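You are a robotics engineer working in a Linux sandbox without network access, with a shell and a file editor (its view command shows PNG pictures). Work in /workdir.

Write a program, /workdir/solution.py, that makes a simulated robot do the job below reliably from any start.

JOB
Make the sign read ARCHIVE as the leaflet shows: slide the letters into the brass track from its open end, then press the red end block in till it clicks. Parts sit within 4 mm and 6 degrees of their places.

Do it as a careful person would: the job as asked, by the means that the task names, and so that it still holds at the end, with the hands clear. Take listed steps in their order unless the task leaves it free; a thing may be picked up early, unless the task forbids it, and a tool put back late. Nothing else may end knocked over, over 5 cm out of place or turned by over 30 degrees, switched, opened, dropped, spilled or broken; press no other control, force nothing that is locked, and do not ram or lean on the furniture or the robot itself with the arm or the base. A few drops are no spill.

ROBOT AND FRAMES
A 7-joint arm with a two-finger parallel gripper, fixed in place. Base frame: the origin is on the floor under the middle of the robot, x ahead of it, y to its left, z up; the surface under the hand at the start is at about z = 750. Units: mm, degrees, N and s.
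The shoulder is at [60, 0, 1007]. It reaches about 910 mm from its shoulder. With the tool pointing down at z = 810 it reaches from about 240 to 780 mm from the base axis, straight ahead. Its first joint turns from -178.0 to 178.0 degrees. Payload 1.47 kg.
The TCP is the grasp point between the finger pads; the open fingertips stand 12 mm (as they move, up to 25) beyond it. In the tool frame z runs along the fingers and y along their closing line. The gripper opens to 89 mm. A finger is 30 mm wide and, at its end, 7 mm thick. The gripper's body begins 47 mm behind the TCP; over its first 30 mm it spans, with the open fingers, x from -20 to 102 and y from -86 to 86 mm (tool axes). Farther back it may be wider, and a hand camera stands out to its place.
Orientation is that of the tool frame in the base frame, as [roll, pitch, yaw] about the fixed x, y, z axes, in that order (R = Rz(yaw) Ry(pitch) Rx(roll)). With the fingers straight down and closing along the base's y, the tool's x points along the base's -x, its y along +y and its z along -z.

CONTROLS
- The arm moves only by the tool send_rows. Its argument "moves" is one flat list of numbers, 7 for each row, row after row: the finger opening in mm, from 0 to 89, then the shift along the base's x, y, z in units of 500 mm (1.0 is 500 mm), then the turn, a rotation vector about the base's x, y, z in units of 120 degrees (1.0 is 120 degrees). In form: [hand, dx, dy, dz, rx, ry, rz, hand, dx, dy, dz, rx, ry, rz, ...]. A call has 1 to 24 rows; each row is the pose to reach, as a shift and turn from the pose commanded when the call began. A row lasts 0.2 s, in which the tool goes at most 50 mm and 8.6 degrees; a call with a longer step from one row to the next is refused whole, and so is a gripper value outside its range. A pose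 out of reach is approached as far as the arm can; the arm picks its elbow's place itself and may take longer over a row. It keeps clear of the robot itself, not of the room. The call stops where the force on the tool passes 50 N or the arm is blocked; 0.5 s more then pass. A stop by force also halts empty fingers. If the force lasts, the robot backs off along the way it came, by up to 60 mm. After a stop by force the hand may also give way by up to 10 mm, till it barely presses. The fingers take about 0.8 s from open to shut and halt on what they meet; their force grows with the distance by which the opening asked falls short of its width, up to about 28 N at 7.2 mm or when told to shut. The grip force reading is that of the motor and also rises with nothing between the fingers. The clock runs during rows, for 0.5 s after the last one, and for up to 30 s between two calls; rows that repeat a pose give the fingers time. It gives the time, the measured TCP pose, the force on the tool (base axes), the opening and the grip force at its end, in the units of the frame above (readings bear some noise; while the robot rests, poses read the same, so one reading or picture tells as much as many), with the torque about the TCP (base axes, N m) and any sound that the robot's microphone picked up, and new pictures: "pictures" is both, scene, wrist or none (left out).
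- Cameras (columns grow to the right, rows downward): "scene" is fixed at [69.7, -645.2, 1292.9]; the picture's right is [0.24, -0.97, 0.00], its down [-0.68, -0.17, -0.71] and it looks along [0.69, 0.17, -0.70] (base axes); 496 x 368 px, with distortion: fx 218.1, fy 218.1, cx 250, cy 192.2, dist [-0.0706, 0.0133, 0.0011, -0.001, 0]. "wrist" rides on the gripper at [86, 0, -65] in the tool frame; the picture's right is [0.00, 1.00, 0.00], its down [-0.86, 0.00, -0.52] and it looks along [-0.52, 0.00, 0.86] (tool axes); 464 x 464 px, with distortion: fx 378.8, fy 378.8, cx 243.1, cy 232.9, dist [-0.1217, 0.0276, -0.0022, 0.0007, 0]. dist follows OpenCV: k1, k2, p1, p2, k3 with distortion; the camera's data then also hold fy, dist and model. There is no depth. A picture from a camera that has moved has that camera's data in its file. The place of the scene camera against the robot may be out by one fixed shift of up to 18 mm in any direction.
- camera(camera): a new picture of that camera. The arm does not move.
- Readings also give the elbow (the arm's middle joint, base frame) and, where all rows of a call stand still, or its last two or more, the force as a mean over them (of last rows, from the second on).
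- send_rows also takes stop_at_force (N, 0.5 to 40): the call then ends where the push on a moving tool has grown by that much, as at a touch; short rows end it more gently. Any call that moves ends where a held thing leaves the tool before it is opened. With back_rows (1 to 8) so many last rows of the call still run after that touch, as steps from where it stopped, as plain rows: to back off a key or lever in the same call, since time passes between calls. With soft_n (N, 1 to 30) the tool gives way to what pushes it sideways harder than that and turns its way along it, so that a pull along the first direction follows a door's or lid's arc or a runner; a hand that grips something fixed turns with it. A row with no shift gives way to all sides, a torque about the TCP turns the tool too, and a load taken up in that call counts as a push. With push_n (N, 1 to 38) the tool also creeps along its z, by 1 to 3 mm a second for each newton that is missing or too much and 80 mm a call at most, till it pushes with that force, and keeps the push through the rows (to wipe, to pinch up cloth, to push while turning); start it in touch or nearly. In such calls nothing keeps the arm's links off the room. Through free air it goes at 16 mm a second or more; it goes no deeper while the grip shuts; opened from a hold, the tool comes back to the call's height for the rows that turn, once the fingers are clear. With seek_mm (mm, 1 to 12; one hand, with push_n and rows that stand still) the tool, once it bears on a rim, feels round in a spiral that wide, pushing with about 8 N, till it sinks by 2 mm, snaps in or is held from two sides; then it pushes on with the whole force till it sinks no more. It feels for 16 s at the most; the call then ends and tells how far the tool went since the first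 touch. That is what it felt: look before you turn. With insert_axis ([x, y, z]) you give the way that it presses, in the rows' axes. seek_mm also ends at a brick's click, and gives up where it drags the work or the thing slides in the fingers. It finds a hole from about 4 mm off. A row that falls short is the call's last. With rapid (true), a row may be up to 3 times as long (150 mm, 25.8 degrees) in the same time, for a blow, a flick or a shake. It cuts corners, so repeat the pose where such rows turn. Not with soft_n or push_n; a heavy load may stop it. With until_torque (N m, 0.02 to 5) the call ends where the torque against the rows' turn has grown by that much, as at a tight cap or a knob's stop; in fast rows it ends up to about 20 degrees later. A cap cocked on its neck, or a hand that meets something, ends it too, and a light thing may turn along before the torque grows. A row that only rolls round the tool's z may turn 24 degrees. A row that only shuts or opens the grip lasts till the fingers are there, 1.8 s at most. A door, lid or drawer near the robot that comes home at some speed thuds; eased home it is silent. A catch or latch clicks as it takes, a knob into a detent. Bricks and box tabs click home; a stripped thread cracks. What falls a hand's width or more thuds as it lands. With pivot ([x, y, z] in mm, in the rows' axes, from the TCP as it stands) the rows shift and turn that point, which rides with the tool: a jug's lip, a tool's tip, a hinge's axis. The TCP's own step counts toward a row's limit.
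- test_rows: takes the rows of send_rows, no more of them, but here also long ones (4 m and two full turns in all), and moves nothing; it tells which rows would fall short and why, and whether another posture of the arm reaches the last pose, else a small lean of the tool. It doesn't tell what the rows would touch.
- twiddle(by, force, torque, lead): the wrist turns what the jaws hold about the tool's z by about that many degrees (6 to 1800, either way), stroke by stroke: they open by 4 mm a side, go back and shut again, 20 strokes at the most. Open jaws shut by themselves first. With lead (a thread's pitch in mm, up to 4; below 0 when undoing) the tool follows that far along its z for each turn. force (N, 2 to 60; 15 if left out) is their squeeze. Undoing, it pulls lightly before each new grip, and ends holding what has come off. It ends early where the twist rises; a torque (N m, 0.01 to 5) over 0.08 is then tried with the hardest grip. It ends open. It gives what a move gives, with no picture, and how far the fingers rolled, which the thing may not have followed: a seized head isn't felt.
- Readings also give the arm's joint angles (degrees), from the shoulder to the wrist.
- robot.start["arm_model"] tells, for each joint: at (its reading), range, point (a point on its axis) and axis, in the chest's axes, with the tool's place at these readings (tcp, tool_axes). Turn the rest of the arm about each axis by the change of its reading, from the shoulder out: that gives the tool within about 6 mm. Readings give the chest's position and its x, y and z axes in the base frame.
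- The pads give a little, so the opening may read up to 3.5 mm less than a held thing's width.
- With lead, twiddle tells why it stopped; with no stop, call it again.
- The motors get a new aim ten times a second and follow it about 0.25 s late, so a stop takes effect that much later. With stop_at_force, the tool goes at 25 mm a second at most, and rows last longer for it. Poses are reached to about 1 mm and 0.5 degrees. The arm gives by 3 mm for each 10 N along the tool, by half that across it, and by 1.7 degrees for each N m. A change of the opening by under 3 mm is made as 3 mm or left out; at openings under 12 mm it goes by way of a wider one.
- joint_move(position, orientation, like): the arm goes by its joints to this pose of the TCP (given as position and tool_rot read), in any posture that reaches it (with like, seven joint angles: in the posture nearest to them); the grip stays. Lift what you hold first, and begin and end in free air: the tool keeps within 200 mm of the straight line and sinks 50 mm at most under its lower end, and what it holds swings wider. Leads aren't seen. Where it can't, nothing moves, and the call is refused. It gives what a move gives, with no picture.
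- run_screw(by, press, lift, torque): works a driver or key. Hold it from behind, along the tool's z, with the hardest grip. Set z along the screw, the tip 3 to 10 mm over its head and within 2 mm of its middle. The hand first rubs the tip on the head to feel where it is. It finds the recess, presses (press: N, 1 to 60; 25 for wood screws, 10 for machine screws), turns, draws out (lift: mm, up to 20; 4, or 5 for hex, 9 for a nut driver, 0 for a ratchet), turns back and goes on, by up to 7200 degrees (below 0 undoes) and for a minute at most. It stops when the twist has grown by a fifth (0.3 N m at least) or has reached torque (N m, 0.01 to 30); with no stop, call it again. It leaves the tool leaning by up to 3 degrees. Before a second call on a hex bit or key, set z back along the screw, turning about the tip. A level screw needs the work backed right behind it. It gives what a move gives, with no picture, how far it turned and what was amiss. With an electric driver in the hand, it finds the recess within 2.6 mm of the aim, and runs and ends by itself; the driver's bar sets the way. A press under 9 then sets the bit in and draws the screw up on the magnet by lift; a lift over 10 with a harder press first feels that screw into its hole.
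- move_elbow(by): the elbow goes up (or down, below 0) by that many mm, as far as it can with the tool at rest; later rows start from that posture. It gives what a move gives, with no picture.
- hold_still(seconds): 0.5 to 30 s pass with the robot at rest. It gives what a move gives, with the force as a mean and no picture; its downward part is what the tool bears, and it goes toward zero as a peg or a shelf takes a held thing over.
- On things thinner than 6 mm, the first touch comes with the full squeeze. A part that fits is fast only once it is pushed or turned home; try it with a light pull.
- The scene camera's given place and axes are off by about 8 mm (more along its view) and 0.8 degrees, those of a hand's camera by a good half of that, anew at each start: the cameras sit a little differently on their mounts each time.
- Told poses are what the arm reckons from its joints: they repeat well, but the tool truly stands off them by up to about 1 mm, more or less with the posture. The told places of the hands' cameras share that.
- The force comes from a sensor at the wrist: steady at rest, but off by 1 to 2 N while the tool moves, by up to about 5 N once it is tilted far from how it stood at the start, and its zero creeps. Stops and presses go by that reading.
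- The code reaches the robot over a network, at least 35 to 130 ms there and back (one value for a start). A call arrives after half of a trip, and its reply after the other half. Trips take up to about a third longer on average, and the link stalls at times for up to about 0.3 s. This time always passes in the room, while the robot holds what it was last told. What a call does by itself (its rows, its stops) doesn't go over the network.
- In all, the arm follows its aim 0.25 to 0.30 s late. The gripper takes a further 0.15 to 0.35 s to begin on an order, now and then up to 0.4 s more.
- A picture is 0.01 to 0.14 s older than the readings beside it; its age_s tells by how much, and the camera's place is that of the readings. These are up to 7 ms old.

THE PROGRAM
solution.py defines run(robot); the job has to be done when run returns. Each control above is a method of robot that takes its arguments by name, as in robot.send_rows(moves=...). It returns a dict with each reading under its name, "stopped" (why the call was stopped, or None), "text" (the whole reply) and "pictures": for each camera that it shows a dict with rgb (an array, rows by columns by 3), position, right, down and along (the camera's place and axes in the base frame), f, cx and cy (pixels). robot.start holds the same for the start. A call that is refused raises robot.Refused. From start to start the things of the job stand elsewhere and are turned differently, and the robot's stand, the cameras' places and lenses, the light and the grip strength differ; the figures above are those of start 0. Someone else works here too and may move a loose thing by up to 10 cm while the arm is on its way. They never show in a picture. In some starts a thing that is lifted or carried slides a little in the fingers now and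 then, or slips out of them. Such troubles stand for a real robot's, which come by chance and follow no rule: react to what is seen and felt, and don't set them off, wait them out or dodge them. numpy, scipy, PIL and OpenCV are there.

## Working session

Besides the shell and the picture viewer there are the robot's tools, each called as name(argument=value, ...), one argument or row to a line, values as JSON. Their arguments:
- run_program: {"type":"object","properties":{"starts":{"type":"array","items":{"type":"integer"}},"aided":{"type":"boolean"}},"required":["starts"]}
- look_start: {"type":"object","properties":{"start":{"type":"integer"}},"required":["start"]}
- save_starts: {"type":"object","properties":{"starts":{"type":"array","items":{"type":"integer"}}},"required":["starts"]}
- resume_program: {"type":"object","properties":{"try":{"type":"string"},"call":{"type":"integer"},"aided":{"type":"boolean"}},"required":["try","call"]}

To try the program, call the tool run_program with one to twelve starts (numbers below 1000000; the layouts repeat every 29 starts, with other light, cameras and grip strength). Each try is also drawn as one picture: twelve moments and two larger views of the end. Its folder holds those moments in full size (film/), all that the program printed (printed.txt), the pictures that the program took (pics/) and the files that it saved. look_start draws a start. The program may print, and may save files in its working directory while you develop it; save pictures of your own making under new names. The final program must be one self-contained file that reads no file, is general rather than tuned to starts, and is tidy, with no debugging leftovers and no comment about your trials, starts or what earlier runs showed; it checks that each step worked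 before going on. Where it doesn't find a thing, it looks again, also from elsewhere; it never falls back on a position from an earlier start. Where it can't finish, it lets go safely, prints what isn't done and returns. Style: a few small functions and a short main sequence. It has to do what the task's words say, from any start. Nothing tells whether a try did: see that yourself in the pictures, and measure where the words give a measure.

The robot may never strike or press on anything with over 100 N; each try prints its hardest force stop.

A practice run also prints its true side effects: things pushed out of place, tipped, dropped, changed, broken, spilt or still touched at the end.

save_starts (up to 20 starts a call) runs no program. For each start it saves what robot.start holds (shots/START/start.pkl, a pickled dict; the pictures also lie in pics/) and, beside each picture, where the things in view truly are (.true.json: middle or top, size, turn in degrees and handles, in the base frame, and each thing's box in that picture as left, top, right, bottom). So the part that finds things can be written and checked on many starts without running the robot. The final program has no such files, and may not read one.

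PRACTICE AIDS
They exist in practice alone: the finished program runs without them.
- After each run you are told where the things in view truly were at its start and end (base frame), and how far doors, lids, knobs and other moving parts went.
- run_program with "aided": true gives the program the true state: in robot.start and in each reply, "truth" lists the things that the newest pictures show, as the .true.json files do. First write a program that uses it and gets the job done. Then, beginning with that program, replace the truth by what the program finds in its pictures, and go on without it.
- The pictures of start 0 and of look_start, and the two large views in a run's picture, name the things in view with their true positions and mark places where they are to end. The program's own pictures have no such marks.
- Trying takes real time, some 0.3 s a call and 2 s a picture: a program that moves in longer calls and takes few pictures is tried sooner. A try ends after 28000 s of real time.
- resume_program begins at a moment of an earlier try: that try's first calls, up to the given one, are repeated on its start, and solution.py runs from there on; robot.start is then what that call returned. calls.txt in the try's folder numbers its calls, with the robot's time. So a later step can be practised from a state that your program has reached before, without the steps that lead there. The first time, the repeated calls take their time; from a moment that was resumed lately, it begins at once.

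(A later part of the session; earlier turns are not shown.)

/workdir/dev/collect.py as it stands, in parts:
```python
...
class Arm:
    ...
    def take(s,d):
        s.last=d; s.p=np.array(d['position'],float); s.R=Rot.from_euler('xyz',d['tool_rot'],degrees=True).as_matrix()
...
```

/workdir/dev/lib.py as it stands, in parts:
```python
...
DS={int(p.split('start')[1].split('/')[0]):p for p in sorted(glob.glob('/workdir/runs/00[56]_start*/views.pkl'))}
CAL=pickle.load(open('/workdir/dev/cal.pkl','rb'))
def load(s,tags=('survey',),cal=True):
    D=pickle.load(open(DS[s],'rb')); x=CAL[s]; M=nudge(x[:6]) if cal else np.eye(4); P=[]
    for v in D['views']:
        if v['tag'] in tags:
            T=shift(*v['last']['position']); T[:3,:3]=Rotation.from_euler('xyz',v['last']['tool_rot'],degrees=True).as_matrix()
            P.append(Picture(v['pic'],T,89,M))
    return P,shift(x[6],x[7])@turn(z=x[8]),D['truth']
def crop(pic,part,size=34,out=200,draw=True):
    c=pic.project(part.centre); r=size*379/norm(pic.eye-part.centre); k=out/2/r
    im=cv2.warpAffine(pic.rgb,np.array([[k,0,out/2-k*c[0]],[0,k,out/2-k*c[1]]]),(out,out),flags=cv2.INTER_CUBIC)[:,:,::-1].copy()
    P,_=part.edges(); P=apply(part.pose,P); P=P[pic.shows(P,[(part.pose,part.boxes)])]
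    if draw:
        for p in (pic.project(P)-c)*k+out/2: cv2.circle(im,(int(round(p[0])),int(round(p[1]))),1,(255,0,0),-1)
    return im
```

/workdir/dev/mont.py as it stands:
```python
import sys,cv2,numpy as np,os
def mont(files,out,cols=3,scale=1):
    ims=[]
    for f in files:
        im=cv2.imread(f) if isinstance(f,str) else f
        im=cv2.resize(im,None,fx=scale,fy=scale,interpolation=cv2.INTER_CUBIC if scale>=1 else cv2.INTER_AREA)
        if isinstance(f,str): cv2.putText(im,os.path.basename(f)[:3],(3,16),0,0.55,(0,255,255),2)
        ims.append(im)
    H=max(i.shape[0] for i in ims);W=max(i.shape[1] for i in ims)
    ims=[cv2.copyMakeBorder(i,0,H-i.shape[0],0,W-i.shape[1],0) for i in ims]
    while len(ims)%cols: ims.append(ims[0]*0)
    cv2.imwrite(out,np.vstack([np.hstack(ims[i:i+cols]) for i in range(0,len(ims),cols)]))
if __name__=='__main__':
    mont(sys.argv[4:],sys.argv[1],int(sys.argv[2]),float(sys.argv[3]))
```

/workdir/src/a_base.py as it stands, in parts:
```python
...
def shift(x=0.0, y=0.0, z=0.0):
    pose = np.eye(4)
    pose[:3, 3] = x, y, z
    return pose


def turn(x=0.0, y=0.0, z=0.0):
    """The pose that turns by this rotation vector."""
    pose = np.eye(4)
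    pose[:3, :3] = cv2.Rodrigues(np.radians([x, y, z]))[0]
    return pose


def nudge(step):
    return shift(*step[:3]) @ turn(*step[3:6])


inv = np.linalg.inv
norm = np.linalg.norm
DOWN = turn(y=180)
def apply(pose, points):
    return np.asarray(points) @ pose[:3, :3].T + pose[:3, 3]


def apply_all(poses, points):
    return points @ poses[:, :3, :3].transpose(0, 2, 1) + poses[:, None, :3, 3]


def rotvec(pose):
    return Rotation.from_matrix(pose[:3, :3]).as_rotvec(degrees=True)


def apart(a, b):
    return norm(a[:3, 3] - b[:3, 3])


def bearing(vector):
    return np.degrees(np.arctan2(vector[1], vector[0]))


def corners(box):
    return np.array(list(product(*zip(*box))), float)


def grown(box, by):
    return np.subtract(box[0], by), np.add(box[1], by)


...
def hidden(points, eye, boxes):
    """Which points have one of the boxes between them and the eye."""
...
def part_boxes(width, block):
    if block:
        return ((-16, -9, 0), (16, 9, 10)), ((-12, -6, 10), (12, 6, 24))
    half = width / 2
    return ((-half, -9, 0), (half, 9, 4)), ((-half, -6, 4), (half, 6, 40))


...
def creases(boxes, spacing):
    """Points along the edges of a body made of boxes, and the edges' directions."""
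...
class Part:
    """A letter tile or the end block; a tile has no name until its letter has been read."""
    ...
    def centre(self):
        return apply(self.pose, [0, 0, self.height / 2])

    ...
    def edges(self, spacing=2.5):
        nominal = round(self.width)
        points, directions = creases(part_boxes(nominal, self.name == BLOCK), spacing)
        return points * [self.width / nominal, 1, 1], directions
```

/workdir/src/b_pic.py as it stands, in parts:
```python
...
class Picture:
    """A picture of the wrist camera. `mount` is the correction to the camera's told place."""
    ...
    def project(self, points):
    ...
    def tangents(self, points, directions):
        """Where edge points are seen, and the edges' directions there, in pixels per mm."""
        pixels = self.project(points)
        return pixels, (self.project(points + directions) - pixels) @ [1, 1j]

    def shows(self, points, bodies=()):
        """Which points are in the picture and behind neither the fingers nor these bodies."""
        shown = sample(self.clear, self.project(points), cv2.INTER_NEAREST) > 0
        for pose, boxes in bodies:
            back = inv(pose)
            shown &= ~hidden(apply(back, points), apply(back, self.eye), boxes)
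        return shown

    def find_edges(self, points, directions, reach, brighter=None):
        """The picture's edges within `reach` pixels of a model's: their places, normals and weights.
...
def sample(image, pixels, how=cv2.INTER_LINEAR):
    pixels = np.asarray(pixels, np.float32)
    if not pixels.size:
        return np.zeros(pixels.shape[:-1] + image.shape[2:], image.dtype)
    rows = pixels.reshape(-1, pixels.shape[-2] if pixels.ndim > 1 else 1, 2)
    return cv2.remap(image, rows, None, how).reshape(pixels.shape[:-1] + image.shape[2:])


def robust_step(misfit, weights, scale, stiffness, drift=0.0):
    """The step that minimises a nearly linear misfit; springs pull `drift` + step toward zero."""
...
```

View /workdir/pics/a.png

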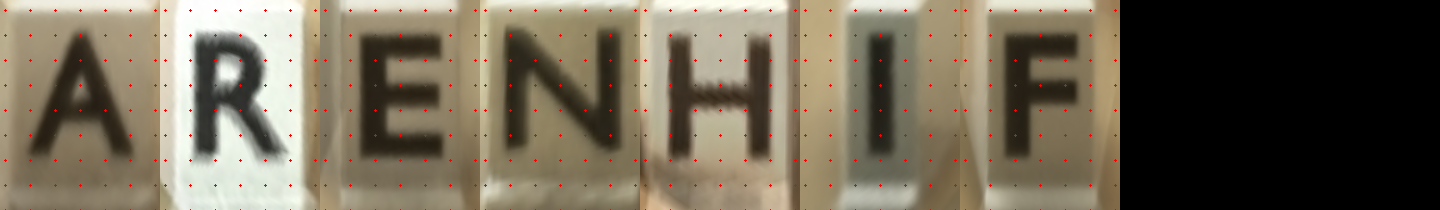

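```bash
cd /workdir/src; cat > c_board.py <<'E'


# ---------------------------------------------------------------- finding the board and the track

def plan_grid(xs, ys, z):
    x, y = np.meshgrid(xs, ys)
    return np.stack([x, y, np.full(x.shape, float(z))], -1)


def locate_board(pictures):
    """The board's rough pose, from a plan view of the desk, and how well it matches (0 to 1)."""
    cell = 6
    axis = np.arange(-1100, 1101, cell)
    grid = plan_grid(axis, axis, BOARD_TOP)
    total, count = np.zeros(grid.shape[:2]), np.zeros(grid.shape[:2])
    for picture in pictures:
        weight = picture.shows(grid) * (300 / norm(grid - picture.eye, axis=2)) ** 2
        total += weight * np.log(sample(picture.smooth, picture.project(grid))[..., :2].min(2) + 20)
        count += weight
    seen = (count > 0).astype(np.float32)
    plan = (total / (count + 1e-9)).astype(np.float32)
    around = plan_grid(*[np.arange(-372, 373, cell)] * 2, 0)
    best = 0.0, None
    for yaw in range(0, 360, 3):
        x, y, _ = np.moveaxis(apply(turn(z=-yaw), around), -1, 0)
        window = np.float32((abs(x) < 315) & (y > -100) & (y < 150))
        wood = (abs(x) < 275) & (y > -58) & ((abs(x) > 130) | (abs(y) > 45))
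        bright = window * wood
        n, b, p, pp, pb = (cv2.filter2D(image, -1, kernel, borderType=cv2.BORDER_CONSTANT) for image, kernel in
                           ((seen, window), (seen, bright), (plan, window), (plan ** 2, window), (plan, bright)))
        n = np.maximum(n, 1)
        match = (pb - p * b / n) / np.sqrt(np.maximum((pp - p * p / n) * (b - b * b / n), 1e3))
        match *= np.minimum(1, n / window.sum() / 0.6)
        if match.max() > best[0]:
            best = match.max(), shift(*grid.reshape(-1, 3)[match.argmax(), :2]) @ turn(z=yaw)
    return best


def calibrate(pictures, board, mount):
    """Fit the board's pose and the camera's mount (changed in place) to the green mat's outline."""
    points, directions = creases((((-130, -45, MAT_TOP - 1), (130, 45, MAT_TOP)),), 4)
    points, directions = points[points[:, 2] == MAT_TOP], directions[points[:, 2] == MAT_TOP]
    outward = np.sign(points) * (1 - directions) * [1, 1, 0]
    for reach in (26, 18, 10, 5, 3):
        sign = [(board, [grown(box, (reach / 3 + 1, reach / 3 + 1, -0.2)) for box in SIGN])]
        matches = []
        for picture in pictures:
            shown = picture.shows(apply(board, points), sign)
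            matches.append((picture, points[shown], *picture.find_edges(
                apply(board, points[shown]), directions[shown] @ board[:3, :3].T, reach,
                outward[shown] @ board[:3, :3].T)))
        before = mount.copy()

        def misfit(step):
            mount[:] = before @ nudge(step)
            pose = board @ shift(*step[6:8]) @ turn(z=step[8])
            return np.concatenate([((picture.project(apply(pose, own)) - found) * normals).sum(1)
                                   for picture, own, found, normals, _ in matches])

        weights = np.concatenate([match[4] for match in matches])
        drift = np.r_[before[:3, 3], rotvec(before), 0, 0, 0]
        step = robust_step(misfit, weights, reach / 4, np.repeat([0.15, 2, 0.01], 3) * reach, drift)
        agreeing = (weights * (abs(misfit(step)) < 1.2)).sum() / max(len(weights), 300)
        board = board @ shift(*step[6:8]) @ turn(z=step[8])
    return board, agreeing
E
cat > d_parts.py <<'E'


# ---------------------------------------------------------------- finding and reading the parts

STROKES = {
    "A": [[(-1, -1), (0, 1), (1, -1)], [(-0.6, -0.4), (0.6, -0.4)]],
    "R": [[(-1, -1), (-1, 1), (0, 1), (0.5, 0.75), (0.5, 0.3), (0, 0), (-1, 0)], [(0, 0), (1, -1)]],
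    "C": [[(0.15 + 1.15 * np.cos(a), np.sin(a)) for a in np.radians(np.arange(45, 316, 22.5))]],
    "H": [[(-1, -1), (-1, 1)], [(1, -1), (1, 1)], [(-1, 0), (1, 0)]],
    "I": [[(0, -1), (0, 1)]],
    "V": [[(-1, 1), (0, -1), (1, 1)]],
    "E": [[(1, -1), (-1, -1), (-1, 1), (1, 1)], [(-1, 0), (0.9, 0)]],
    "N": [[(-1, -1), (-1, 1), (1, -1), (1, 1)]],
    "F": [[(-1, -1), (-1, 1), (1, 1)], [(-1, 0.1), (0.9, 0.1)]],
}
FACE_X, FACE_Z = np.meshgrid(np.arange(-15, 15.1, 0.5), np.arange(8, 38.1, 0.5))


@lru_cache(None)
def glyph(letter):
    ink = np.zeros((FACE_X.shape[0] * 4, FACE_X.shape[1] * 4), np.float32)
    for stroke in STROKES[letter]:
        line = (np.array(stroke) * [WIDTH[letter] / 2 - 6.3, 9.8] + 15.25) * 8
        cv2.polylines(ink, [line.round().astype(np.int32)], False, 1.0, 37)
    return cv2.GaussianBlur(cv2.resize(ink, FACE_X.shape[::-1], interpolation=cv2.INTER_AREA), (0, 0), 1.5)


def read_letter(tile, pictures, bodies):
    """Name the tile and turn its frame to put the letter in front, if a picture shows the letter."""
    readings = []
    on_tile = abs(FACE_X) < tile.width / 2 - 1.5
    for pose in (tile.pose, tile.pose @ turn(z=180)):
        face = apply(pose, np.stack([FACE_X, np.full(FACE_X.shape, -6.2), FACE_Z], -1))
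        ink, total = 0.0, 1e-9
        for picture in pictures:
            eye = apply(inv(pose), picture.eye) - [0, -6, 23]
            if -eye[1] > 0.25 * norm(eye) and picture.shows(face[on_tile][::7], bodies).mean() > 0.85:
                grey = sample(picture.smooth, picture.project(face)).mean(2)[on_tile]
                weight = (eye[1] / norm(eye) ** 2) ** 2
                ink, total = ink + weight * (1 - grey / np.percentile(grey, 85)), total + weight
        if np.std(ink / total) > 0.1:
            readings += [(np.corrcoef(ink, glyph(letter)[on_tile])[0, 1] - 0.04 * abs(WIDTH[letter] - tile.width),
                          letter, pose) for letter in STROKES]
    if readings:
        likeness, letter, pose = max(readings, key=lambda reading: reading[0])
        tile.dbg = sorted([(round(float(r[0]), 2), r[1]) for r in readings])[-2:]  # DBG
        if likeness > 0.68:
            tile.name, tile.width, tile.pose = letter, WIDTH[letter], pose


def edge_votes(part, pictures, bodies):
    """How well each visible bit of the part's edges is borne out by the pictures (up to 1)."""
    points, directions = part.edges()
    points, directions = apply(part.pose, points), directions @ part.pose[:3, :3].T
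    votes = [np.zeros(1)]
    for picture in pictures:
        shown = picture.shows(points, [(part.pose, part.boxes), *bodies])
        found, normals, weights = picture.find_edges(points[shown], directions[shown], 2)
        off = ((picture.project(points[shown]) - found) * normals).sum(1)
        votes.append(np.sqrt(weights) / (1 + (off * norm(picture.eye - part.centre) / 400) ** 4))
    return np.concatenate(votes)


def refine(part, pictures, bodies, stiffness, reaches=(4, 3, 2)):
    """The part, fitted to the pictures' edges. Stiffness: base x, y, z, three turns and its width."""
    part = Part(part.pose, part.width, part.name)
    drift = np.zeros(7)
    for reach in reaches:
        points, directions = part.edges()
        matches = []
        for picture in pictures:
            shown = picture.shows(apply(part.pose, points), [(part.pose, part.boxes), *bodies])
            matches.append((picture, points[shown], *picture.find_edges(
                apply(part.pose, points[shown]), directions[shown] @ part.pose[:3, :3].T, reach)))

        def moved(step):
            return shift(*part.centre) @ nudge(step) @ shift(*-part.centre) @ part.pose

        def misfit(step):
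            pose, stretch = moved(step), [1 + step[6] / part.width, 1, 1]
            return np.concatenate([((picture.project(apply(pose, own * stretch)) - found) * normals).sum(1)
                                   for picture, own, found, normals, _ in matches])

        step = robust_step(misfit, np.concatenate([match[4] for match in matches]), reach / 3, stiffness, drift)
        drift += step
        part.pose = moved(step)
        if not part.name:
            part.width = float(np.clip(part.width + step[6], 14, 32))
    part.fit = edge_votes(part, pictures, bodies).mean()
    return part


@lru_cache(None)
def resting_shapes(block):
    """The ways a part can rest over the origin: parts in groups that differ by their yaw alone."""
    rests = [(turn(), 180), (turn(y=90), 360), (turn(x=100 if block else 94.8), 360), (turn(x=180), 180)]
    groups = []
    for width, (rest, span) in product((32,) if block else (15, 23.5, 28.5), rests):
        part = Part(rest, width, BLOCK if block else None)
        lowest = min(apply(rest, corners(box))[:, 2].min() for box in part.boxes)
        rest = shift(*-part.centre[:2], -lowest) @ rest
        groups.append((part, np.array([turn(z=yaw) @ rest for yaw in range(0, span, 10)])))
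    return groups


def guess_poses(spot, pictures, block):
    """For each way of resting near this spot of a surface, the best match, with its score."""
    offsets = plan_grid(*[np.arange(-12, 12.1, 2)] * 2, 0).reshape(-1, 3)
    guesses = []
    for part, poses in resting_shapes(block):
        points, directions = part.edges(6)
        poses = shift(*spot) @ poses
        score = 0.0
        for picture in pictures:
            eyes = apply_all(inv(poses), picture.eye[None])
            pixels, tangent = picture.tangents(apply_all(poses, points), directions @ poses[:, :3, :3].transpose(0, 2, 1))
            length = abs(tangent) * ~hidden(points, eyes, part.boxes) * norm(picture.eye - spot)
            moves = picture.project(spot + [0, 0, 20] + offsets) - picture.project(spot + [0, 0, 20])
            cell = [1, picture.grain.shape[1]]
            index = (pixels.round().astype(int) @ cell)[:, None] + (moves.round().astype(int) @ cell)[:, None]
            expected = (length * np.exp(-2j * np.angle(tangent))).astype(np.complex64)
            score += (picture.grain.take(index, mode="clip") @ expected[..., None])[..., 0].real - 0.2 * length.sum(1)[:, None]
        yaw, offset = np.unravel_index(np.argmax(score), score.shape)
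        guesses.append((score.max(), Part(shift(*offsets[offset]) @ poses[yaw], part.width, part.name)))
    return guesses


def ground(board, points):
    """The height of the surface under these points."""
    x, y, _ = np.moveaxis(apply(inv(board), points), -1, 0)
    return np.where((abs(x) < BOARD[1][0]) & (y > BOARD[0][1]) & (y < BOARD[1][1]), BOARD_TOP, DESK)


def best_views(pictures, spot, most):
    """The nearest pictures that show all of what stands at this spot."""
    room = spot + corners(((-14, -14, 0), (14, 14, 38)))
    return sorted((p for p in pictures if p.shows(room).all()), key=lambda p: norm(p.eye - spot))[:most]


def part_at(spot, pictures, board, bodies, block):
    """The tile or block that best explains the edges at this spot, or None."""
    pictures = best_views(pictures, spot, 6)
    if len(pictures) < 2:
        return None
    levels = set(ground(board, spot + corners(((-10, -10, 0), (10, 10, 0)))))
    guesses = sorted((guess for level in levels for guess in guess_poses(np.r_[spot[:2], level], pictures[:5], block)),
                     key=lambda guess: -guess[0])
    fitted = [refine(part, pictures, bodies, (0.2, 0.2, 1.5, 0.5, 0.5, 0.1, 0.3), (4, 3, 3, 2)) for _, part in guesses[:4]]
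    return max(fitted, key=lambda part: (edge_votes(part, pictures, bodies) - 0.3).sum())


def colour_maps(picture):
    """How ivory and how red each pixel is."""
    red, green, blue = np.moveaxis(picture.smooth + 8, -1, 0)
    ivory = cv2.morphologyEx(picture.smooth.min(2), cv2.MORPH_CLOSE, np.ones((9, 9))) / 255
    return np.dstack([ivory, np.clip(np.log(red / green) - 1.5 * abs(np.log(green / blue)), 0, 0.8)])


def likely_spots(pictures, board, block):
    """Places where most pictures agree on a small patch of the part's colour above the surface."""
    grid = apply(board, plan_grid(np.arange(-480, 481, 3), np.arange(-300, 181, 3), 0))
    grid[..., 2] = ground(board, grid)
    colours = [np.ascontiguousarray(colour_maps(picture)[..., int(block)]) for picture in pictures]
    strength = 0.0
    for height in (18,) if block else (15, 27, 40):
        level = grid + [0, 0, height]
        stack = np.sort([np.where(picture.shows(level), sample(colour, picture.project(level)), np.inf)
                         for picture, colour in zip(pictures, colours)], 0)
        count = np.isfinite(stack).sum(0)
        plan = np.float32(np.where(count > 1, np.take_along_axis(stack, count[None] // 4, 0)[0], 0))
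        plan -= cv2.morphologyEx(plan, cv2.MORPH_OPEN, np.ones((17, 17)))
        strength = np.maximum(strength, cv2.GaussianBlur(plan, (0, 0), 2) - cv2.GaussianBlur(plan, (0, 0), 8))
    strength = cv2.GaussianBlur(strength, (0, 0), 1.5)
    peaks = (strength == maximum_filter(strength, 9)) & (strength > 0.03)
    return grid[peaks][np.argsort(-strength[peaks])], -np.sort(-strength[peaks])
E
cd ../dev; cat > t2.py <<'E'
exec(open('lib.py').read())
for s in DS:
    pics,B,tr=load(s,('spin',),False); t=time.time()
    m,b=locate_board(pics); e=inv(B)@b; t1=time.time()
    p2,_,_=load(s,('survey',),False)
    b2,ag=calibrate(p2,b,p2[0].mount); e2=inv(B)@b2
    print(s,round(m,2),e[:2,3],rotvec(e)[2].round(1),round(t1-t,1),'|',e2[:2,3],rotvec(e2)[2].round(2),round(ag,2),p2[0].mount[:3,3]-CAL[s][:3],rotvec(p2[0].mount)-CAL[s][3:6],round(time.time()-t1,1))
E
cat > t3.py <<'E'
exec(open('lib.py').read())
for s in [int(a) for a in sys.argv[1:]] or DS:
    pics,B,tr=load(s); print('==',s); t0=time.time()
    for block in (False,True):
        spots,st=likely_spots(pics,B,block); false=[]; got=set()
        for k,(sp,w) in enumerate(list(zip(spots,st))[:40]):
            loc=apply(inv(B),sp)
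            if abs(loc[0])<115 and abs(loc[1])<30 or loc[1]>160: continue
            p=part_at(sp,pics,B,[(B,SIGN)],block)
            if p is None: continue
            if not block: read_letter(p,pics,[(B,SIGN)])
            n,t=min(((n,t) for n,t in tr.items() if ('block' if block else 'tile') in n),key=lambda x:norm(x[1]['centre']-p.centre))
            d=p.centre-t['centre']
            if norm(d)<15 and n not in got:
                got.add(n); print(f' {n[7]} k{k} s{w:.2f} fit{p.fit:.2f} d{norm(d):.1f} T{t.get("tilt")}/{np.degrees(np.arccos(p.pose[2,2])):.0f} w{p.width:.1f} {p.name} {getattr(p,"dbg","")}')
            else: false.append((round(float(p.fit),2),int(loc[0]),int(loc[1]),int(norm(d))))
        print('  false',len(false),sorted(false)[::-1][:3],'MISSED',[n for n in tr if ('block' if block else 'tile') in n and n not in got],round(time.time()-t0))
E
python3 t2.py; python3 t3.py 13 2 22
```

```text
11 0.81 [-1.91  1.24] 0.0 3.6 | [-0.05 -0.05] -0.02 0.89 [-0.57  0.28 -0.17] [0.03 0.1  0.03] 0.4
13 0.74 [ 4.38 -4.33] -0.0 3.6 | [ 0.04 -0.05] -0.02 0.9 [-0.24  1.06 -0.31] [0.17 0.04 0.03] 0.5
0 0.82 [-2.72  0.56] -0.0 3.7 | [-0.18 -0.06] -0.02 0.93 [-1.1  -0.23 -0.09] [-0.05  0.18  0.07] 0.5
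12 0.82 [-5.   -4.06] 0.0 3.2 | [ 0.12 -0.04] -0.01 0.96 [-0.71  0.2  -0.21] [0.02 0.12 0.03] 0.3
2 0.86 [-3.13 -3.74] 0.1 3.4 | [0.02 0.01] 0.01 0.95 [-0.27  0.92 -0.19] [0.15 0.05 0.01] 0.4
20 0.83 [-1.85 -0.68] 0.0 3.5 | [-0.11 -0.1 ] 0.01 0.96 [-0.15 -0.1  -0.49] [-0.05  0.03  0.02] 0.4
22 0.85 [0.32 0.52] 0.0 3.4 | [-0.02 -0.13] -0.01 0.95 [-0.15  0.58 -0.3 ] [0.08 0.02 0.02] 0.4
23 0.78 [0.25 1.33] -0.1 3.5 | [0.   0.01] -0.01 0.91 [ 0.46  0.87 -0.33] [ 0.15 -0.09 -0.03] 0.4
6 0.8 [ 3.05 -3.06] 0.1 3.4 | [0.06 0.  ] -0.01 0.93 [ 0.77  0.9  -0.19] [ 0.17 -0.14 -0.08] 0.4
== 13
 h k0 s0.41 fit0.58 d0.8 T0/0 w28.0 H [(0.51, 'N'), (0.93, 'H')]
 c k1 s0.36 fit0.69 d0.7 T0/0 w27.0 C [(0.45, 'E'), (0.85, 'C')]
 e k3 s0.31 fit0.69 d0.7 T0/0 w24.0 E [(0.56, 'F'), (0.77, 'E')]
 n k4 s0.25 fit0.60 d0.7 T0/1 w31.0 N [(0.53, 'H'), (0.89, 'N')]
 a k5 s0.24 fit0.66 d0.6 T0/1 w29.0 A [(0.45, 'R'), (0.91, 'A')]
 f k7 s0.20 fit0.65 d1.0 T0/1 w22.0 F [(0.63, 'E'), (0.93, 'F')]
 i k8 s0.20 fit0.53 d2.0 T6/0 w15.0 I [(-0.35, 'A'), (0.83, 'I')]
 v k12 s0.18 fit0.67 d0.7 T0/0 w29.6 None 
 r k13 s0.16 fit0.66 d0.7 T0/0 w25.5 None 
  false 8 [(0.38, -105, 51, 49), (0.32, -147, -44, 37), (0.29, -339, 96, 72)] MISSED [] 6
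 c k0 s0.37 fit0.51 d1.0 T102/100 w32.0 end block 
  false 0 [] MISSED [] 8
== 2
 c k0 s0.48 fit0.70 d1.2 T95/94 w27.1 None 
 r k1 s0.46 fit0.61 d0.5 T0/1 w26.2 None 
 v k2 s0.38 fit0.67 d0.6 T0/0 w30.0 V [(0.22, 'A'), (0.83, 'V')]
 n k4 s0.24 fit0.60 d0.1 T0/1 w31.0 N [(0.55, 'H'), (0.92, 'N')]
 e k5 s0.23 fit0.63 d0.5 T0/0 w24.0 E [(0.7, 'F'), (0.93, 'E')]
 h k6 s0.23 fit0.63 d0.8 T0/0 w28.0 H [(0.49, 'N'), (0.84, 'H')]
 a k10 s0.18 fit0.68 d0.7 T0/1 w28.5 None 
 f k11 s0.18 fit0.66 d0.2 T0/1 w22.0 F [(0.63, 'E'), (0.94, 'F')]
 i k13 s0.16 fit0.65 d0.9 T0/1 w15.0 I [(-0.05, 'A'), (0.91, 'I')]
  false 8 [(0.43, -86, -44, 105), (0.41, -99, 51, 62), (0.36, -117, -42, 92)] MISSED [] 9
 c k0 s0.46 fit0.54 d1.0 T102/100 w32.0 end block 
  false 0 [] MISSED [] 10
== 22
 h k0 s0.33 fit0.77 d1.3 T90/90 w27.0 None [(-0.06, 'C'), (0.02, 'H')]
 c k2 s0.29 fit0.81 d1.2 T90/90 w27.0 C [(0.51, 'E'), (0.84, 'C')]
 a k3 s0.27 fit0.72 d0.8 T0/1 w29.0 A [(0.49, 'R'), (0.93, 'A')]
 f k4 s0.25 fit0.71 d0.4 T0/1 w22.0 F [(0.63, 'E'), (0.94, 'F')]
 n k6 s0.23 fit0.69 d1.5 T0/1 w31.0 N [(0.53, 'H'), (0.94, 'N')]
 e k7 s0.22 fit0.68 d0.9 T0/1 w24.0 E [(0.7, 'F'), (0.94, 'E')]
 v k8 s0.21 fit0.76 d0.7 T0/0 w30.0 V [(0.28, 'H'), (0.86, 'V')]
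 r k10 s0.20 fit0.73 d1.1 T0/0 w25.6 None 
 i k13 s0.16 fit0.68 d0.9 T0/0 w15.0 I [(-0.25, 'A'), (0.94, 'I')]
  false 9 [(0.52, -423, 102, 207), (0.43, -114, -45, 87), (0.36, 125, -45, 123)] MISSED [] 15
 c k0 s0.34 fit0.51 d0.9 T102/101 w32.0 end block 
  false 0 [] MISSED [] 15
```

```bash
cd /workdir/dev
python3 t3.py 11 0 12 20 23 6 | awk '/^==|false/ {print} /^ [a-z]/ {split($4,a,"fit"); split($5,b,"d"); if (a[2]<0.6 || b[2]>1.6 || $8=="None") print}'
cat > t4.py <<'E'
exec(open('lib.py').read())
ims=[]
for s in (0,12,20,2):
    pics,B,tr=load(s,('block',)); c=np.array(tr['end block']['centre']); c[2]=ground(B,c)
    p=part_at(c,pics,B,[],True); print(p.fit,p.centre,np.degrees(np.arccos(p.pose[2,2])))
    P,Dr=p.edges(1.5); x=np.zeros(12)
    def mod(x):
        Q=P.copy(); Q[:,0]+=np.sign(P[:,0])*((abs(P[:,0])==16)*x[6]+(abs(P[:,0])==12)*x[7]); Q[:,1]+=np.sign(P[:,1])*((abs(P[:,1])==9)*x[8]+(abs(P[:,1])==6)*x[9]); Q[:,2]+=(P[:,2]==10)*x[10]+(P[:,2]==24)*x[11]
        return apply(p.pose@nudge(x),Q)
    for reach in (5,4,3,2):
        obs=[]
        for c in pics:
            ok=c.shows(apply(p.pose,P),[(p.pose,p.boxes),(B,SIGN)])
            obs.append((c,ok,*c.find_edges(mod(x)[ok],Dr[ok]@p.pose[:3,:3].T,reach)))
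        x=x+robust_step(lambda d:np.concatenate([((c.project(mod(x+d)[ok])-f)*nn).sum(1) for c,ok,f,nn,w in obs]),np.concatenate([o[4] for o in obs]),reach/3,np.ones(12)*.3,x)
    print(x[6:])
    if s in (12,20): ims+=[crop(c,p,24,300) for c in pics]
mont(ims,'/workdir/pics/a.png',5,1)
E
python3 t4.py
```

```text
== 11
 v k2 s0.35 fit0.72 d1.7 T90/90 w30.0 V [(0.27, 'R'), (0.75, 'V')]
 a k10 s0.23 fit0.62 d1.7 T0/1 w29.0 A [(0.38, 'R'), (0.79, 'A')]
 i k13 s0.20 fit0.54 d1.5 T0/1 w15.0 I [(-0.28, 'A'), (0.92, 'I')]
  false 9 [(0.38, -108, 54, 49), (0.36, -114, -45, 116), (0.34, -342, 99, 94)] MISSED [] 8
  false 0 [] MISSED [] 9
== 0
 c k0 s0.34 fit0.65 d0.7 T0/0 w27.1 None [(0.41, 'E'), (0.64, 'C')]
 h k1 s0.30 fit0.53 d0.8 T0/1 w28.0 H [(0.47, 'N'), (0.81, 'H')]
 e k3 s0.29 fit0.71 d0.9 T0/1 w24.0 None 
 v k4 s0.29 fit0.68 d0.8 T0/0 w29.8 None 
 r k5 s0.29 fit0.71 d1.4 T90/90 w24.5 None [(-0.07, 'E'), (-0.07, 'H')]
  false 10 [(0.41, -111, -44, 75), (0.39, 125, -44, 143), (0.39, 11, -44, 142)] MISSED [] 15
 c k0 s0.30 fit0.47 d0.2 T102/101 w32.0 end block 
  false 1 [(0.25, -444, 81, 633)] MISSED [] 15
== 12
 v k0 s0.48 fit0.78 d0.7 T95/94 w30.1 None 
 h k1 s0.42 fit0.77 d0.6 T0/1 w28.0 None 
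 e k4 s0.32 fit0.58 d1.6 T0/4 w24.0 E [(0.49, 'F'), (0.7, 'E')]
 n k10 s0.21 fit0.65 d1.8 T0/1 w28.7 None [(0.52, 'H'), (0.68, 'N')]
 i k14 s0.15 fit0.70 d0.6 T0/0 w14.7 None 
  false 10 [(0.4, -96, 54, 62), (0.33, -420, 102, 143), (0.32, -111, -42, 95)] MISSED [] 6
 c k0 s0.40 fit0.57 d0.5 T102/98 w32.0 end block 
  false 0 [] MISSED [] 7
== 20
 v k0 s0.43 fit0.85 d1.7 T95/95 w29.8 None 
 r k1 s0.30 fit0.76 d0.7 T90/90 w24.6 None [(-0.14, 'N'), (-0.05, 'H')]
  false 5 [(0.39, -119, -45, 64), (0.36, 15, -45, 121), (0.33, -341, 102, 113)] MISSED [] 5
 c k0 s0.40 fit0.57 d0.7 T102/101 w32.0 end block 
  false 1 [(0.2, -348, 135, 681)] MISSED [] 5
== 23
 h k0 s0.40 fit0.70 d0.8 T0/1 w28.0 None 
 a k3 s0.28 fit0.72 d0.4 T0/1 w28.7 None 
  false 8 [(0.37, -104, 54, 48), (0.33, -419, 93, 207), (0.3, -338, 98, 136)] MISSED [] 6
  false 0 [] MISSED ['end block'] 6
== 6
 v k0 s0.39 fit0.70 d0.8 T95/94 w30.4 None 
 r k1 s0.38 fit0.69 d1.4 T0/0 w26.2 None 
 i k11 s0.16 fit0.56 d0.4 T0/1 w15.0 I [(-0.23, 'A'), (0.95, 'I')]
  false 9 [(0.41, -417, 99, 189), (0.35, 123, -45, 127), (0.34, -95, 54, 52)] MISSED [] 6
 c k0 s0.33 fit0.49 d1.3 T102/101 w32.0 end block 
  false 1 [(0.27, -435, 81, 630)] MISSED [] 6
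0.6400913812847476 [ 319.7  -546.02  770.58] 102.24159634215634
[-0.14  0.22 -0.38 -0.87 -1.24 -0.38]
0.6419269909551037 [ 220.83 -697.58  770.8 ] 101.89930407196704
[-0.21  0.22 -0.21 -0.67 -1.64 -0.76]
0.6515938907559469 [ 190.45 -677.5   757.63] 101.43256797237073
[-0.23  0.56 -0.27 -0.81 -1.79 -0.53]
0.6458967080767373 [ 117.6  -805.52  758.39] 101.72035392186541
[-0.23  0.52 -0.25 -0.79 -0.99 -0.42]
```

View /workdir/pics/a.png

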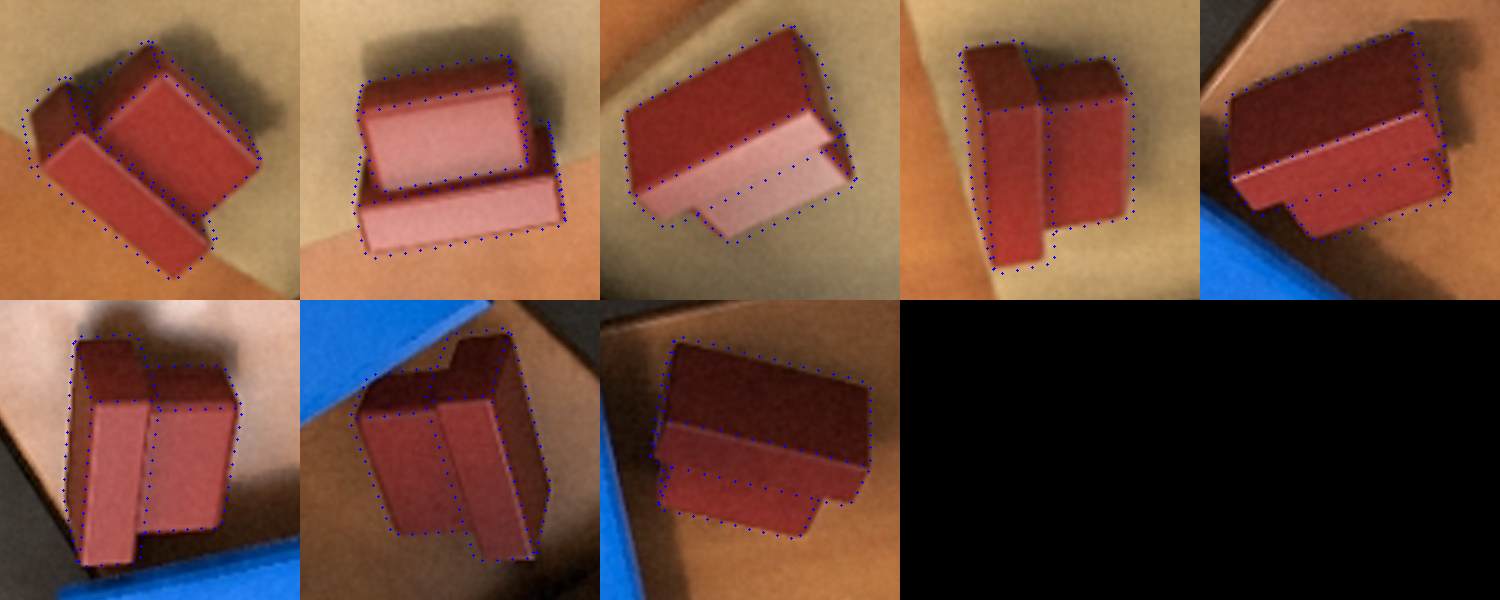

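```bash
cd /workdir/src; sed -i 's/return ((-16, -9, 0), (16, 9, 10)), ((-12, -6, 10), (12, 6, 24))/return ((-16, -8.9, 0), (16, 8.9, 8.2)), ((-12.5, -5.5, 8.2), (12.5, 5.5, 24))/' a_base.py
cat > e_arm.py <<'E'


# ---------------------------------------------------------------- the arm

def pose_of(reading):
    pose = shift(*reading["position"])
    pose[:3, :3] = Rotation.from_euler("xyz", reading["tool_rot"], degrees=True).as_matrix()
    return pose


class Kinematics:
    """The arm's chain of joints; works on many postures at once."""

    def __init__(self, start):
        model, chest = start["arm_model"], np.array(start["chest axes"])
        self.zero, self.limits, self.tool = np.array(model["at"]), np.array(model["range"]), pose_of(start)
        self.points = model["point"] @ chest + start["chest position"]
        self.axes = model["axis"] @ chest
        self.axes /= norm(self.axes, axis=1, keepdims=True)

    def forward(self, postures):
        """The tool's poses, and each joint's place and axis."""
        chain = np.tile(np.eye(4), (len(postures), 1, 1))
        joint, points, axes = chain.copy(), [], []
        for point, axis, angles in zip(self.points, self.axes, (postures - self.zero).T):
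            points.append(chain[:, :3, :3] @ point + chain[:, :3, 3])
            axes.append(chain[:, :3, :3] @ axis)
            joint[:, :3, :3] = Rotation.from_rotvec(np.outer(angles, axis), degrees=True).as_matrix()
            joint[:, :3, 3] = point - joint[:, :3, :3] @ point
            chain = chain @ joint
        return chain @ self.tool, np.stack(points, 1), np.stack(axes, 1)

    def solve(self, goals):
        """Elbow-up postures for these poses, and which of them get there with room to spare."""
        goals = np.reshape(goals, (-1, 4, 4))
        postures = np.tile([0.0, 20, 0, 100, 0, 60, 0], (len(goals), 1))
        postures[:, 0] = bearing((goals[:, :3, 3] - 250 * goals[:, :3, 2] - self.points[0]).T)
        roll = inv(self.forward(postures)[0]) @ goals
        postures[:, 6] = bearing((roll[:, 1, 0] - roll[:, 0, 1], roll[:, 0, 0] + roll[:, 1, 1]))
        ease = np.array([1, 1, 0.15, 1, 1, 1, 1])
        for _ in range(25):
            tool, points, axes = self.forward(postures)
            twist = Rotation.from_matrix(goals[:, :3, :3] @ tool[:, :3, :3].transpose(0, 2, 1)).as_rotvec()
            error = np.hstack([(goals - tool)[:, :3, 3] / 300, twist])
            effect = np.concatenate([np.cross(axes, tool[:, None, :3, 3] - points) / 300, axes], 2) * ease[:, None]
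            damped = effect.transpose(0, 2, 1) @ effect + 0.002 * np.eye(6)
            step = (effect @ np.linalg.solve(damped, error[..., None]))[..., 0] * ease
            postures += np.degrees(step / np.maximum(1, abs(step).max(1, keepdims=True) / 0.3))
        postures[:, 6] = (postures[:, 6] + 180) % 360 - 180
        within = ((postures > self.limits[:, 0] + 6) & (postures < self.limits[:, 1] - 6)).all(1)
        return postures, within & (norm(error, axis=1) < 0.003) & (postures[:, 3] > 33)


class Arm:
    """The robot's controls in terms of poses, with its newest reading."""

    def __init__(self, robot):
        self.robot, self.reading = robot, robot.start
        self.kinematics = Kinematics(robot.start)
        self.mount = np.eye(4)
        self.grip = min(self.opening, 89.0)

    @property
    def pose(self):
        return pose_of(self.reading)

    @property
    def posture(self):
        return np.array(self.reading["joint angles"])

    @property
    def opening(self):
        return self.reading["gripper_width"]

    @property
    def force(self):
        return np.array(self.reading["contact_force"])

    def send(self, steps, **options):
        """Run rows given as shifts and turns from the present aim; True if nothing stopped them."""
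        rows = np.c_[np.full(len(steps), self.grip), np.divide(steps, [500] * 3 + [120] * 3)]
        self.reading = self.robot.send_rows(moves=rows.ravel().tolist(), **options)
        log("send", np.round(steps[-1], 1), len(steps), options, brief(self.reading))  # DBG
        return not self.reading["stopped"]

    def move(self, goal, pace=40.0, **options):
        """Go straight to a pose at `pace` mm a row; True if nothing stopped the move."""
        way = np.r_[(goal - self.pose)[:3, 3], rotvec(goal @ inv(self.pose))]
        rows = max(norm(way[:3]) / pace, norm(way[3:]) / 8, 1)
        calls = int(np.ceil(rows / 23))
        shares = np.minimum(np.arange(1, np.ceil(rows / calls) + 2) / np.ceil(rows / calls), 1) / calls
        return all(self.send(np.outer(shares, way), **options) for _ in range(calls))

    def settle(self, goal):
        """Take out what is left between the tool and a pose that it has just moved to."""
        for _ in range(3):
            if apart(self.pose, goal) > 0.25 or norm(rotvec(goal @ inv(self.pose))) > 0.25:
                self.move(goal)

    def swing(self, goal, posture):
        """Go by the joints; True if the tool got there."""
        angles = Rotation.from_matrix(goal[:3, :3]).as_euler("xyz", degrees=True)
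        try:
            self.reading = self.robot.joint_move(position=goal[:3, 3].tolist(), orientation=angles.tolist(),
                                                 like=posture.tolist())
            log("swing", posture.round(), brief(self.reading))  # DBG
        except self.robot.Refused:
            log("REFUSED", sys.exc_info()[1])  # DBG
            return False
        return apart(self.pose, goal) < 6 and not self.reading["stopped"]

    def set_grip(self, opening):
        self.grip = opening
        self.send(np.zeros((3, 6)))

    def look(self):
        shot = self.robot.camera(camera="wrist")["pictures"]["wrist"]
        keep(shot, self)  # DBG
        return Picture(shot, self.pose, self.opening, self.mount)
E
cat > ../dev/dbg.py <<'E'


import sys, pickle, os
np.set_printoptions(suppress=True, linewidth=250, precision=2)
_N = [0]
def log(*a):
    with open("log.txt", "a") as f: print(*a, file=f)
def brief(r):
    skip = ("t:", "position", "tool_rot", "contact_force", "ft_torque", "gripper_width", "finger_force", "joint angles", "elbow", "chest", "joints allow", "picture", "no picture")
    extra = [l for l in r["text"].split("\n") if l and not l.startswith(skip)]
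    return f"t{r['t']} p{r['position']} r{r['tool_rot']} F{r['contact_force']} g{r['gripper_width']}/{r['finger_force']} {' | '.join(extra)}"
def keep(shot, arm):
    _N[0] += 1
    s = dict(shot); s["rgb"] = cv2.imencode(".png", shot["rgb"])[1]
    with open("shots.pkl", "ab") as f: pickle.dump((_N[0], s, arm.pose, arm.opening, arm.mount.copy()), f)
    log("pic", _N[0])
def dump(tag, *a):
    with open("dump.pkl", "ab") as f: pickle.dump((tag, _N[0], a), f)
E
cat > ../build.sh <<'E'
#!/bin/bash
# build.sh [main.py] -> debug build ; build.sh final -> clean build
cd /workdir
if [ "$1" = final ]; then cat src/[a-z]_*.py | grep -v '# DBG$' > solution.py
else cat src/[a-y]_*.py dev/dbg.py ${1:-src/z_main.py} > solution.py; fi
python3 -m py_compile solution.py && wc -l solution.py
E
chmod +x ../build.sh; cat > ../dev/x1.py <<'E'
def run(robot):
    a=Arm(robot)
    def go(T):
        q,ok=a.kinematics.solve(T); log(ok); a.swing(T,q[0])
    P=np.array([290,-290.])
    H=turn(z=45)
    go(shift(*P,800)@H@DOWN)
    for i in range(3): a.move(shift(*P,800)@H@DOWN)
    for d in (0.2,0.2,-0.2,0.5,-0.5): a.send([[d,0,0,0,0,0]]*2)
    for g in (89,75,60,45,30,20,12,0):
        a.move(shift(*P,785)@H@DOWN); a.set_grip(g)
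        a.move(shift(*P,755)@H@DOWN,pace=1.5,stop_at_force=3); a.send(np.zeros((2,6)))
        log('TIP',g,a.opening,a.pose[2,3]-750,a.force)
    a.send([[0,0,10,0,0,0]]*2)
    a.set_grip(25)
    for t in (-20,20,45,60):
        T=H@turn(y=-t)@DOWN if 0 else H@turn(y=t)@DOWN
        if t>25: T=turn(z=135)@turn(y=t)@DOWN
        a.move(shift(z=50)@a.pose); go(shift(*P,850)@T); log('camz',(T@[102,0,-47,0])[2])
        a.move(shift(*P,790)@T)
        a.move(shift(*P,755)@T,pace=1.5,stop_at_force=3); a.send(np.zeros((2,6)))
        log('TILT',t,a.opening,a.pose[2,3]-750,a.force); robot.camera(camera='scene')
    a.move(shift(z=80)@a.pose); go(shift(260,-560,850)@turn(z=-110)@DOWN)
    for g in (89,45,30,12,0): a.set_grip(g); a.look()
    log(a.reading['text'], a.reading.keys())
E
../build.sh dev/x1.py
```

```text
664 solution.py
```

run_program(
  starts=[0],
  aided=true,
)

```text
start 0: the program ran to its end; ended at 110 s after 79 calls; force stops 1, the hardest at 104 N; side effects: letters base was pushed out of place; letters base is still touched; picture: runs/007_start0/film.png
truly, at the start (base frame, mm): letter a tile middle [484.0, -421.0, 782.0], turned -135.0 degrees; letter r tile middle [188.0, -616.0, 763.0], turned -148.0 degrees; letter c tile middle [465.0, -188.0, 770.0], turned 71.0 degrees; letter h tile middle [185.0, -518.0, 782.0], turned 161.0 degrees; letter i tile middle [439.0, -449.0, 782.0], turned -141.0 degrees; letter v tile middle [524.0, -180.0, 782.0], turned -166.0 degrees; letter e tile middle [617.0, -347.0, 782.0], turned 6.0 degrees; end block middle [320.0, -546.0, 770.0], turned 114.0 degrees; sign base middle [398.0, -370.0, 785.0], turned -135.0 degrees; letter n tile middle [545.0, -361.0, 782.0], turned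 -135.0 degrees; sign parts board middle [435.0, -407.0, 764.0], turned -135.0 degrees; letter f tile middle [371.0, -534.0, 782.0], turned -135.0 degrees; sign leaflet middle [614.0, -548.0, 883.0], turned -133.0 degrees
truly, at the end (base frame, mm): letter a tile middle [484.0, -422.0, 782.0], turned -135.0 degrees; letter r tile middle [188.0, -616.0, 763.0], turned -148.0 degrees; letter h tile middle [185.0, -520.0, 782.0], turned 161.0 degrees; letter e tile middle [617.0, -348.0, 782.0], turned 6.0 degrees; end block middle [317.0, -555.0, 770.0], turned 115.0 degrees; letter f tile middle [372.0, -535.0, 782.0], turned -134.0 degrees; sign base middle [376.0, -435.0, 785.0], turned -117.0 degrees; sign parts board middle [435.0, -409.0, 764.0], turned -135.0 degrees; letter n tile middle [544.0, -362.0, 782.0], turned -135.0 degrees; sign leaflet middle [614.0, -548.0, 883.0], turned -133.0 degrees; white-clipped folder middle [213.0, -842.0, 763.0], turned -143.0 degrees; white-clipped folder cover middle [199.0, -846.0, 766.0], turned to -0.0 degrees (shut 0.0, open 182.0); manila folder cover middle [181.0, -846.0, 759.0], turned to -0.0 degrees (shut 0.0, open 182.0); navy folder middle [175.0, -860.0, 752.0], turned -142.0 degrees; navy folder cover middle [162.0, -866.0, 754.0], turned to -0.0 degrees (shut 0.0, open 182.0); document envelope middle [573.0, -832.0, 935.0], turned -133.0 degrees
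truly, parts that move: white-clipped folder cover turns from 0 (shut) to 182 (open) degrees: -0 at the start, -0 to -0 on the way, -0 at the end; manila folder cover turns from 0 (shut) to 182 (open) degrees: -0 at the start, -0 to -0 on the way, -0 at the end; navy folder cover turns from 0 (shut) to 182 (open) degrees: -0 at the start, -0 to -0 on the way, -0 at the end
```

```bash
cd /workdir; d=$(ls -d runs/* | tail -1); echo $d; head -19 $d/log.txt | cut -c1-330; grep -E "TIP|TILT|camz|REF" $d/log.txt; tail -2 $d/log.txt; python3 dev/mont.py pics/a.png 5 0.7 $(ls $d/pics/*wrist.png | tail -5) $(ls $d/pics/*scene.png | tail -4)
```

```text
runs/007_start0
[ True]
swing [-51.  -0.  -0. 149.   0.  31.  83.] t2.0 p[289.6, -289.9, 800.0] r[-180.0, -0.1, -134.9] F[-0.2, -0.1, 0.1] g88.7/0.2 
send [ 0.4 -0.1  0.   0.1 -0.1 -0.1] 2 {} t2.9 p[289.9, -289.8, 800.3] r[-180.0, -0.1, -134.9] F[-0.4, -0.2, 0.3] g88.7/0.0 
send [ 0.1 -0.2 -0.3  0.1 -0.1 -0.1] 2 {} t3.9 p[290.9, -290.4, 800.0] r[-180.0, -0.1, -134.9] F[-0.3, -0.1, -0.1] g88.7/0.0 
send [-0.9  0.4  0.   0.1 -0.1 -0.1] 2 {} t4.9 p[289.6, -289.8, 799.9] r[-179.7, 0.3, -135.4] F[-0.3, 0.2, 0.6] g88.7/0.1 
send [0.2 0.  0.  0.  0.  0. ] 2 {} t5.9 p[289.5, -289.7, 799.7] r[-179.7, 0.3, -135.4] F[-0.1, 0.2, 0.6] g88.7/0.1 
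send [0.2 0.  0.  0.  0.  0. ] 2 {} t6.8 p[289.5, -289.8, 799.8] r[-179.7, 0.3, -135.4] F[-0.1, 0.3, 0.6] g88.7/0.1 
send [-0.2  0.   0.   0.   0.   0. ] 2 {} t7.8 p[289.5, -289.8, 799.8] r[-179.7, 0.3, -135.4] F[0.1, 0.6, 0.5] g88.7/0.1 
send [0.5 0.  0.  0.  0.  0. ] 2 {} t8.8 p[290.6, -289.6, 799.8] r[-179.7, 0.3, -135.4] F[-0.1, 0.5, 0.4] g88.7/0.1 
send [-0.5  0.   0.   0.   0.   0. ] 2 {} t9.8 p[289.4, -289.9, 799.9] r[-179.7, 0.3, -135.4] F[-0.2, 0.2, 0.3] g88.7/0.0 
send [  0.6  -0.1 -14.9   0.    0.4   0.4] 2 {} t10.8 p[290.5, -289.6, 784.7] r[179.6, 0.2, -134.9] F[-0.1, -0.5, 0.2] g88.7/0.0 
send [0. 0. 0. 0. 0. 0.] 3 {} t12.1 p[290.4, -289.6, 784.8] r[179.6, 0.1, -134.9] F[-0.1, -0.4, 0.4] g88.7/0.1 mean force: [-0.11, -0.3, 0.44]
send [ -0.4  -0.4 -29.8  -0.4  -0.2  -0.1] 21 {'stop_at_force': 3} t16.1 p[290.1, -290.4, 762.6] r[180.0, -0.1, -134.9] F[0.0, 0.0, 0.4] g88.7/0.0 stopped in row 17: the force on the tool changed by as much as was asked; the commanded pose now lies on the row's line, as far along as the tool got
send [0. 0. 0. 0. 0. 0.] 2 {} t17.1 p[290.2, -290.3, 762.6] r[180.0, -0.1, -134.9] F[-0.2, -0.1, 0.4] g88.7/0.0 mean force: [-0.38, -0.16, 0.63]
TIP 89 88.7 12.600000000000023 [-0.2 -0.1  0.4]
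send [-0.2  0.3 22.4  0.1 -0.1 -0.1] 2 {} t18.1 p[289.2, -289.8, 784.9] r[180.0, -0.1, -134.9] F[0.0, 0.0, 0.4] g88.7/0.0 
send [0. 0. 0. 0. 0. 0.] 3 {} t19.6 p[290.2, -289.9, 784.9] r[180.0, -0.1, -134.9] F[-0.2, -0.2, 0.6] g74.9/0.0 mean force: [-0.08, -0.1, 0.39]
send [ -0.2  -0.1 -29.9   0.1  -0.1  -0.1] 21 {'stop_at_force': 3} t23.0 p[290.2, -290.2, 767.4] r[180.0, -0.1, -134.9] F[-0.6, 0.7, 2.1] g74.9/0.2 stopped in row 14: the force on the tool changed by as much as was asked; the commanded pose now lies on the row's line, as far along as the tool got
send [0. 0. 0. 0. 0. 0.] 2 {} t24.0 p[290.3, -290.3, 767.4] r[180.0, -0.1, -134.9] F[-0.4, 0.6, 1.0] g74.9/0.0 mean force: [-0.36, 0.45, 0.98]
TIP 89 88.7 12.600000000000023 [-0.2 -0.1  0.4]
TIP 75 74.9 17.399999999999977 [-0.4  0.6  1. ]
TIP 60 59.9 21.5 [-0.5  0.2  0.5]
TIP 45 44.8 23.799999999999955 [0.1 0.8 0.6]
TIP 30 30.1 25.299999999999955 [-0.4  0.6  0.1]
TIP 20 20.0 25.399999999999977 [-0.3  0.   0.4]
TIP 12 12.1 25.399999999999977 [-0.5  0.1 -0.1]
TIP 0 0.0 24.600000000000023 [-0.7  0.1  0.2]
camz 9.279498557719478
TILT -20 24.8 29.0 [0.2 0.2 0.3]
camz 79.0516077961559
TILT 20 24.8 28.899999999999977 [-0.3  0.   0.3]
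camz 105.35891039679558
TILT 45 24.8 28.399999999999977 [-0.5  0.  -0.2]
camz 111.83459118601274
TILT 60 24.8 25.700000000000045 [-0.2 -0.1  0.6]
chest axes: [[1.0, 0.0, 0.0001], [0.0, 1.0, -0.0001], [-0.0001, 0.0001, 1.0]]
stops so far: 1, the hardest at 104 N dict_keys(['stopped', 'text', 't', 'position', 'tool_rot', 'contact_force', 'mean force', 'ft_torque', 'gripper_width', 'finger_force', 'joint angles', 'elbow', "joints allow a turn about the tool's z of", 'chest position', 'chest axes', 'stops so far', 'truth', 'pictures'])
```

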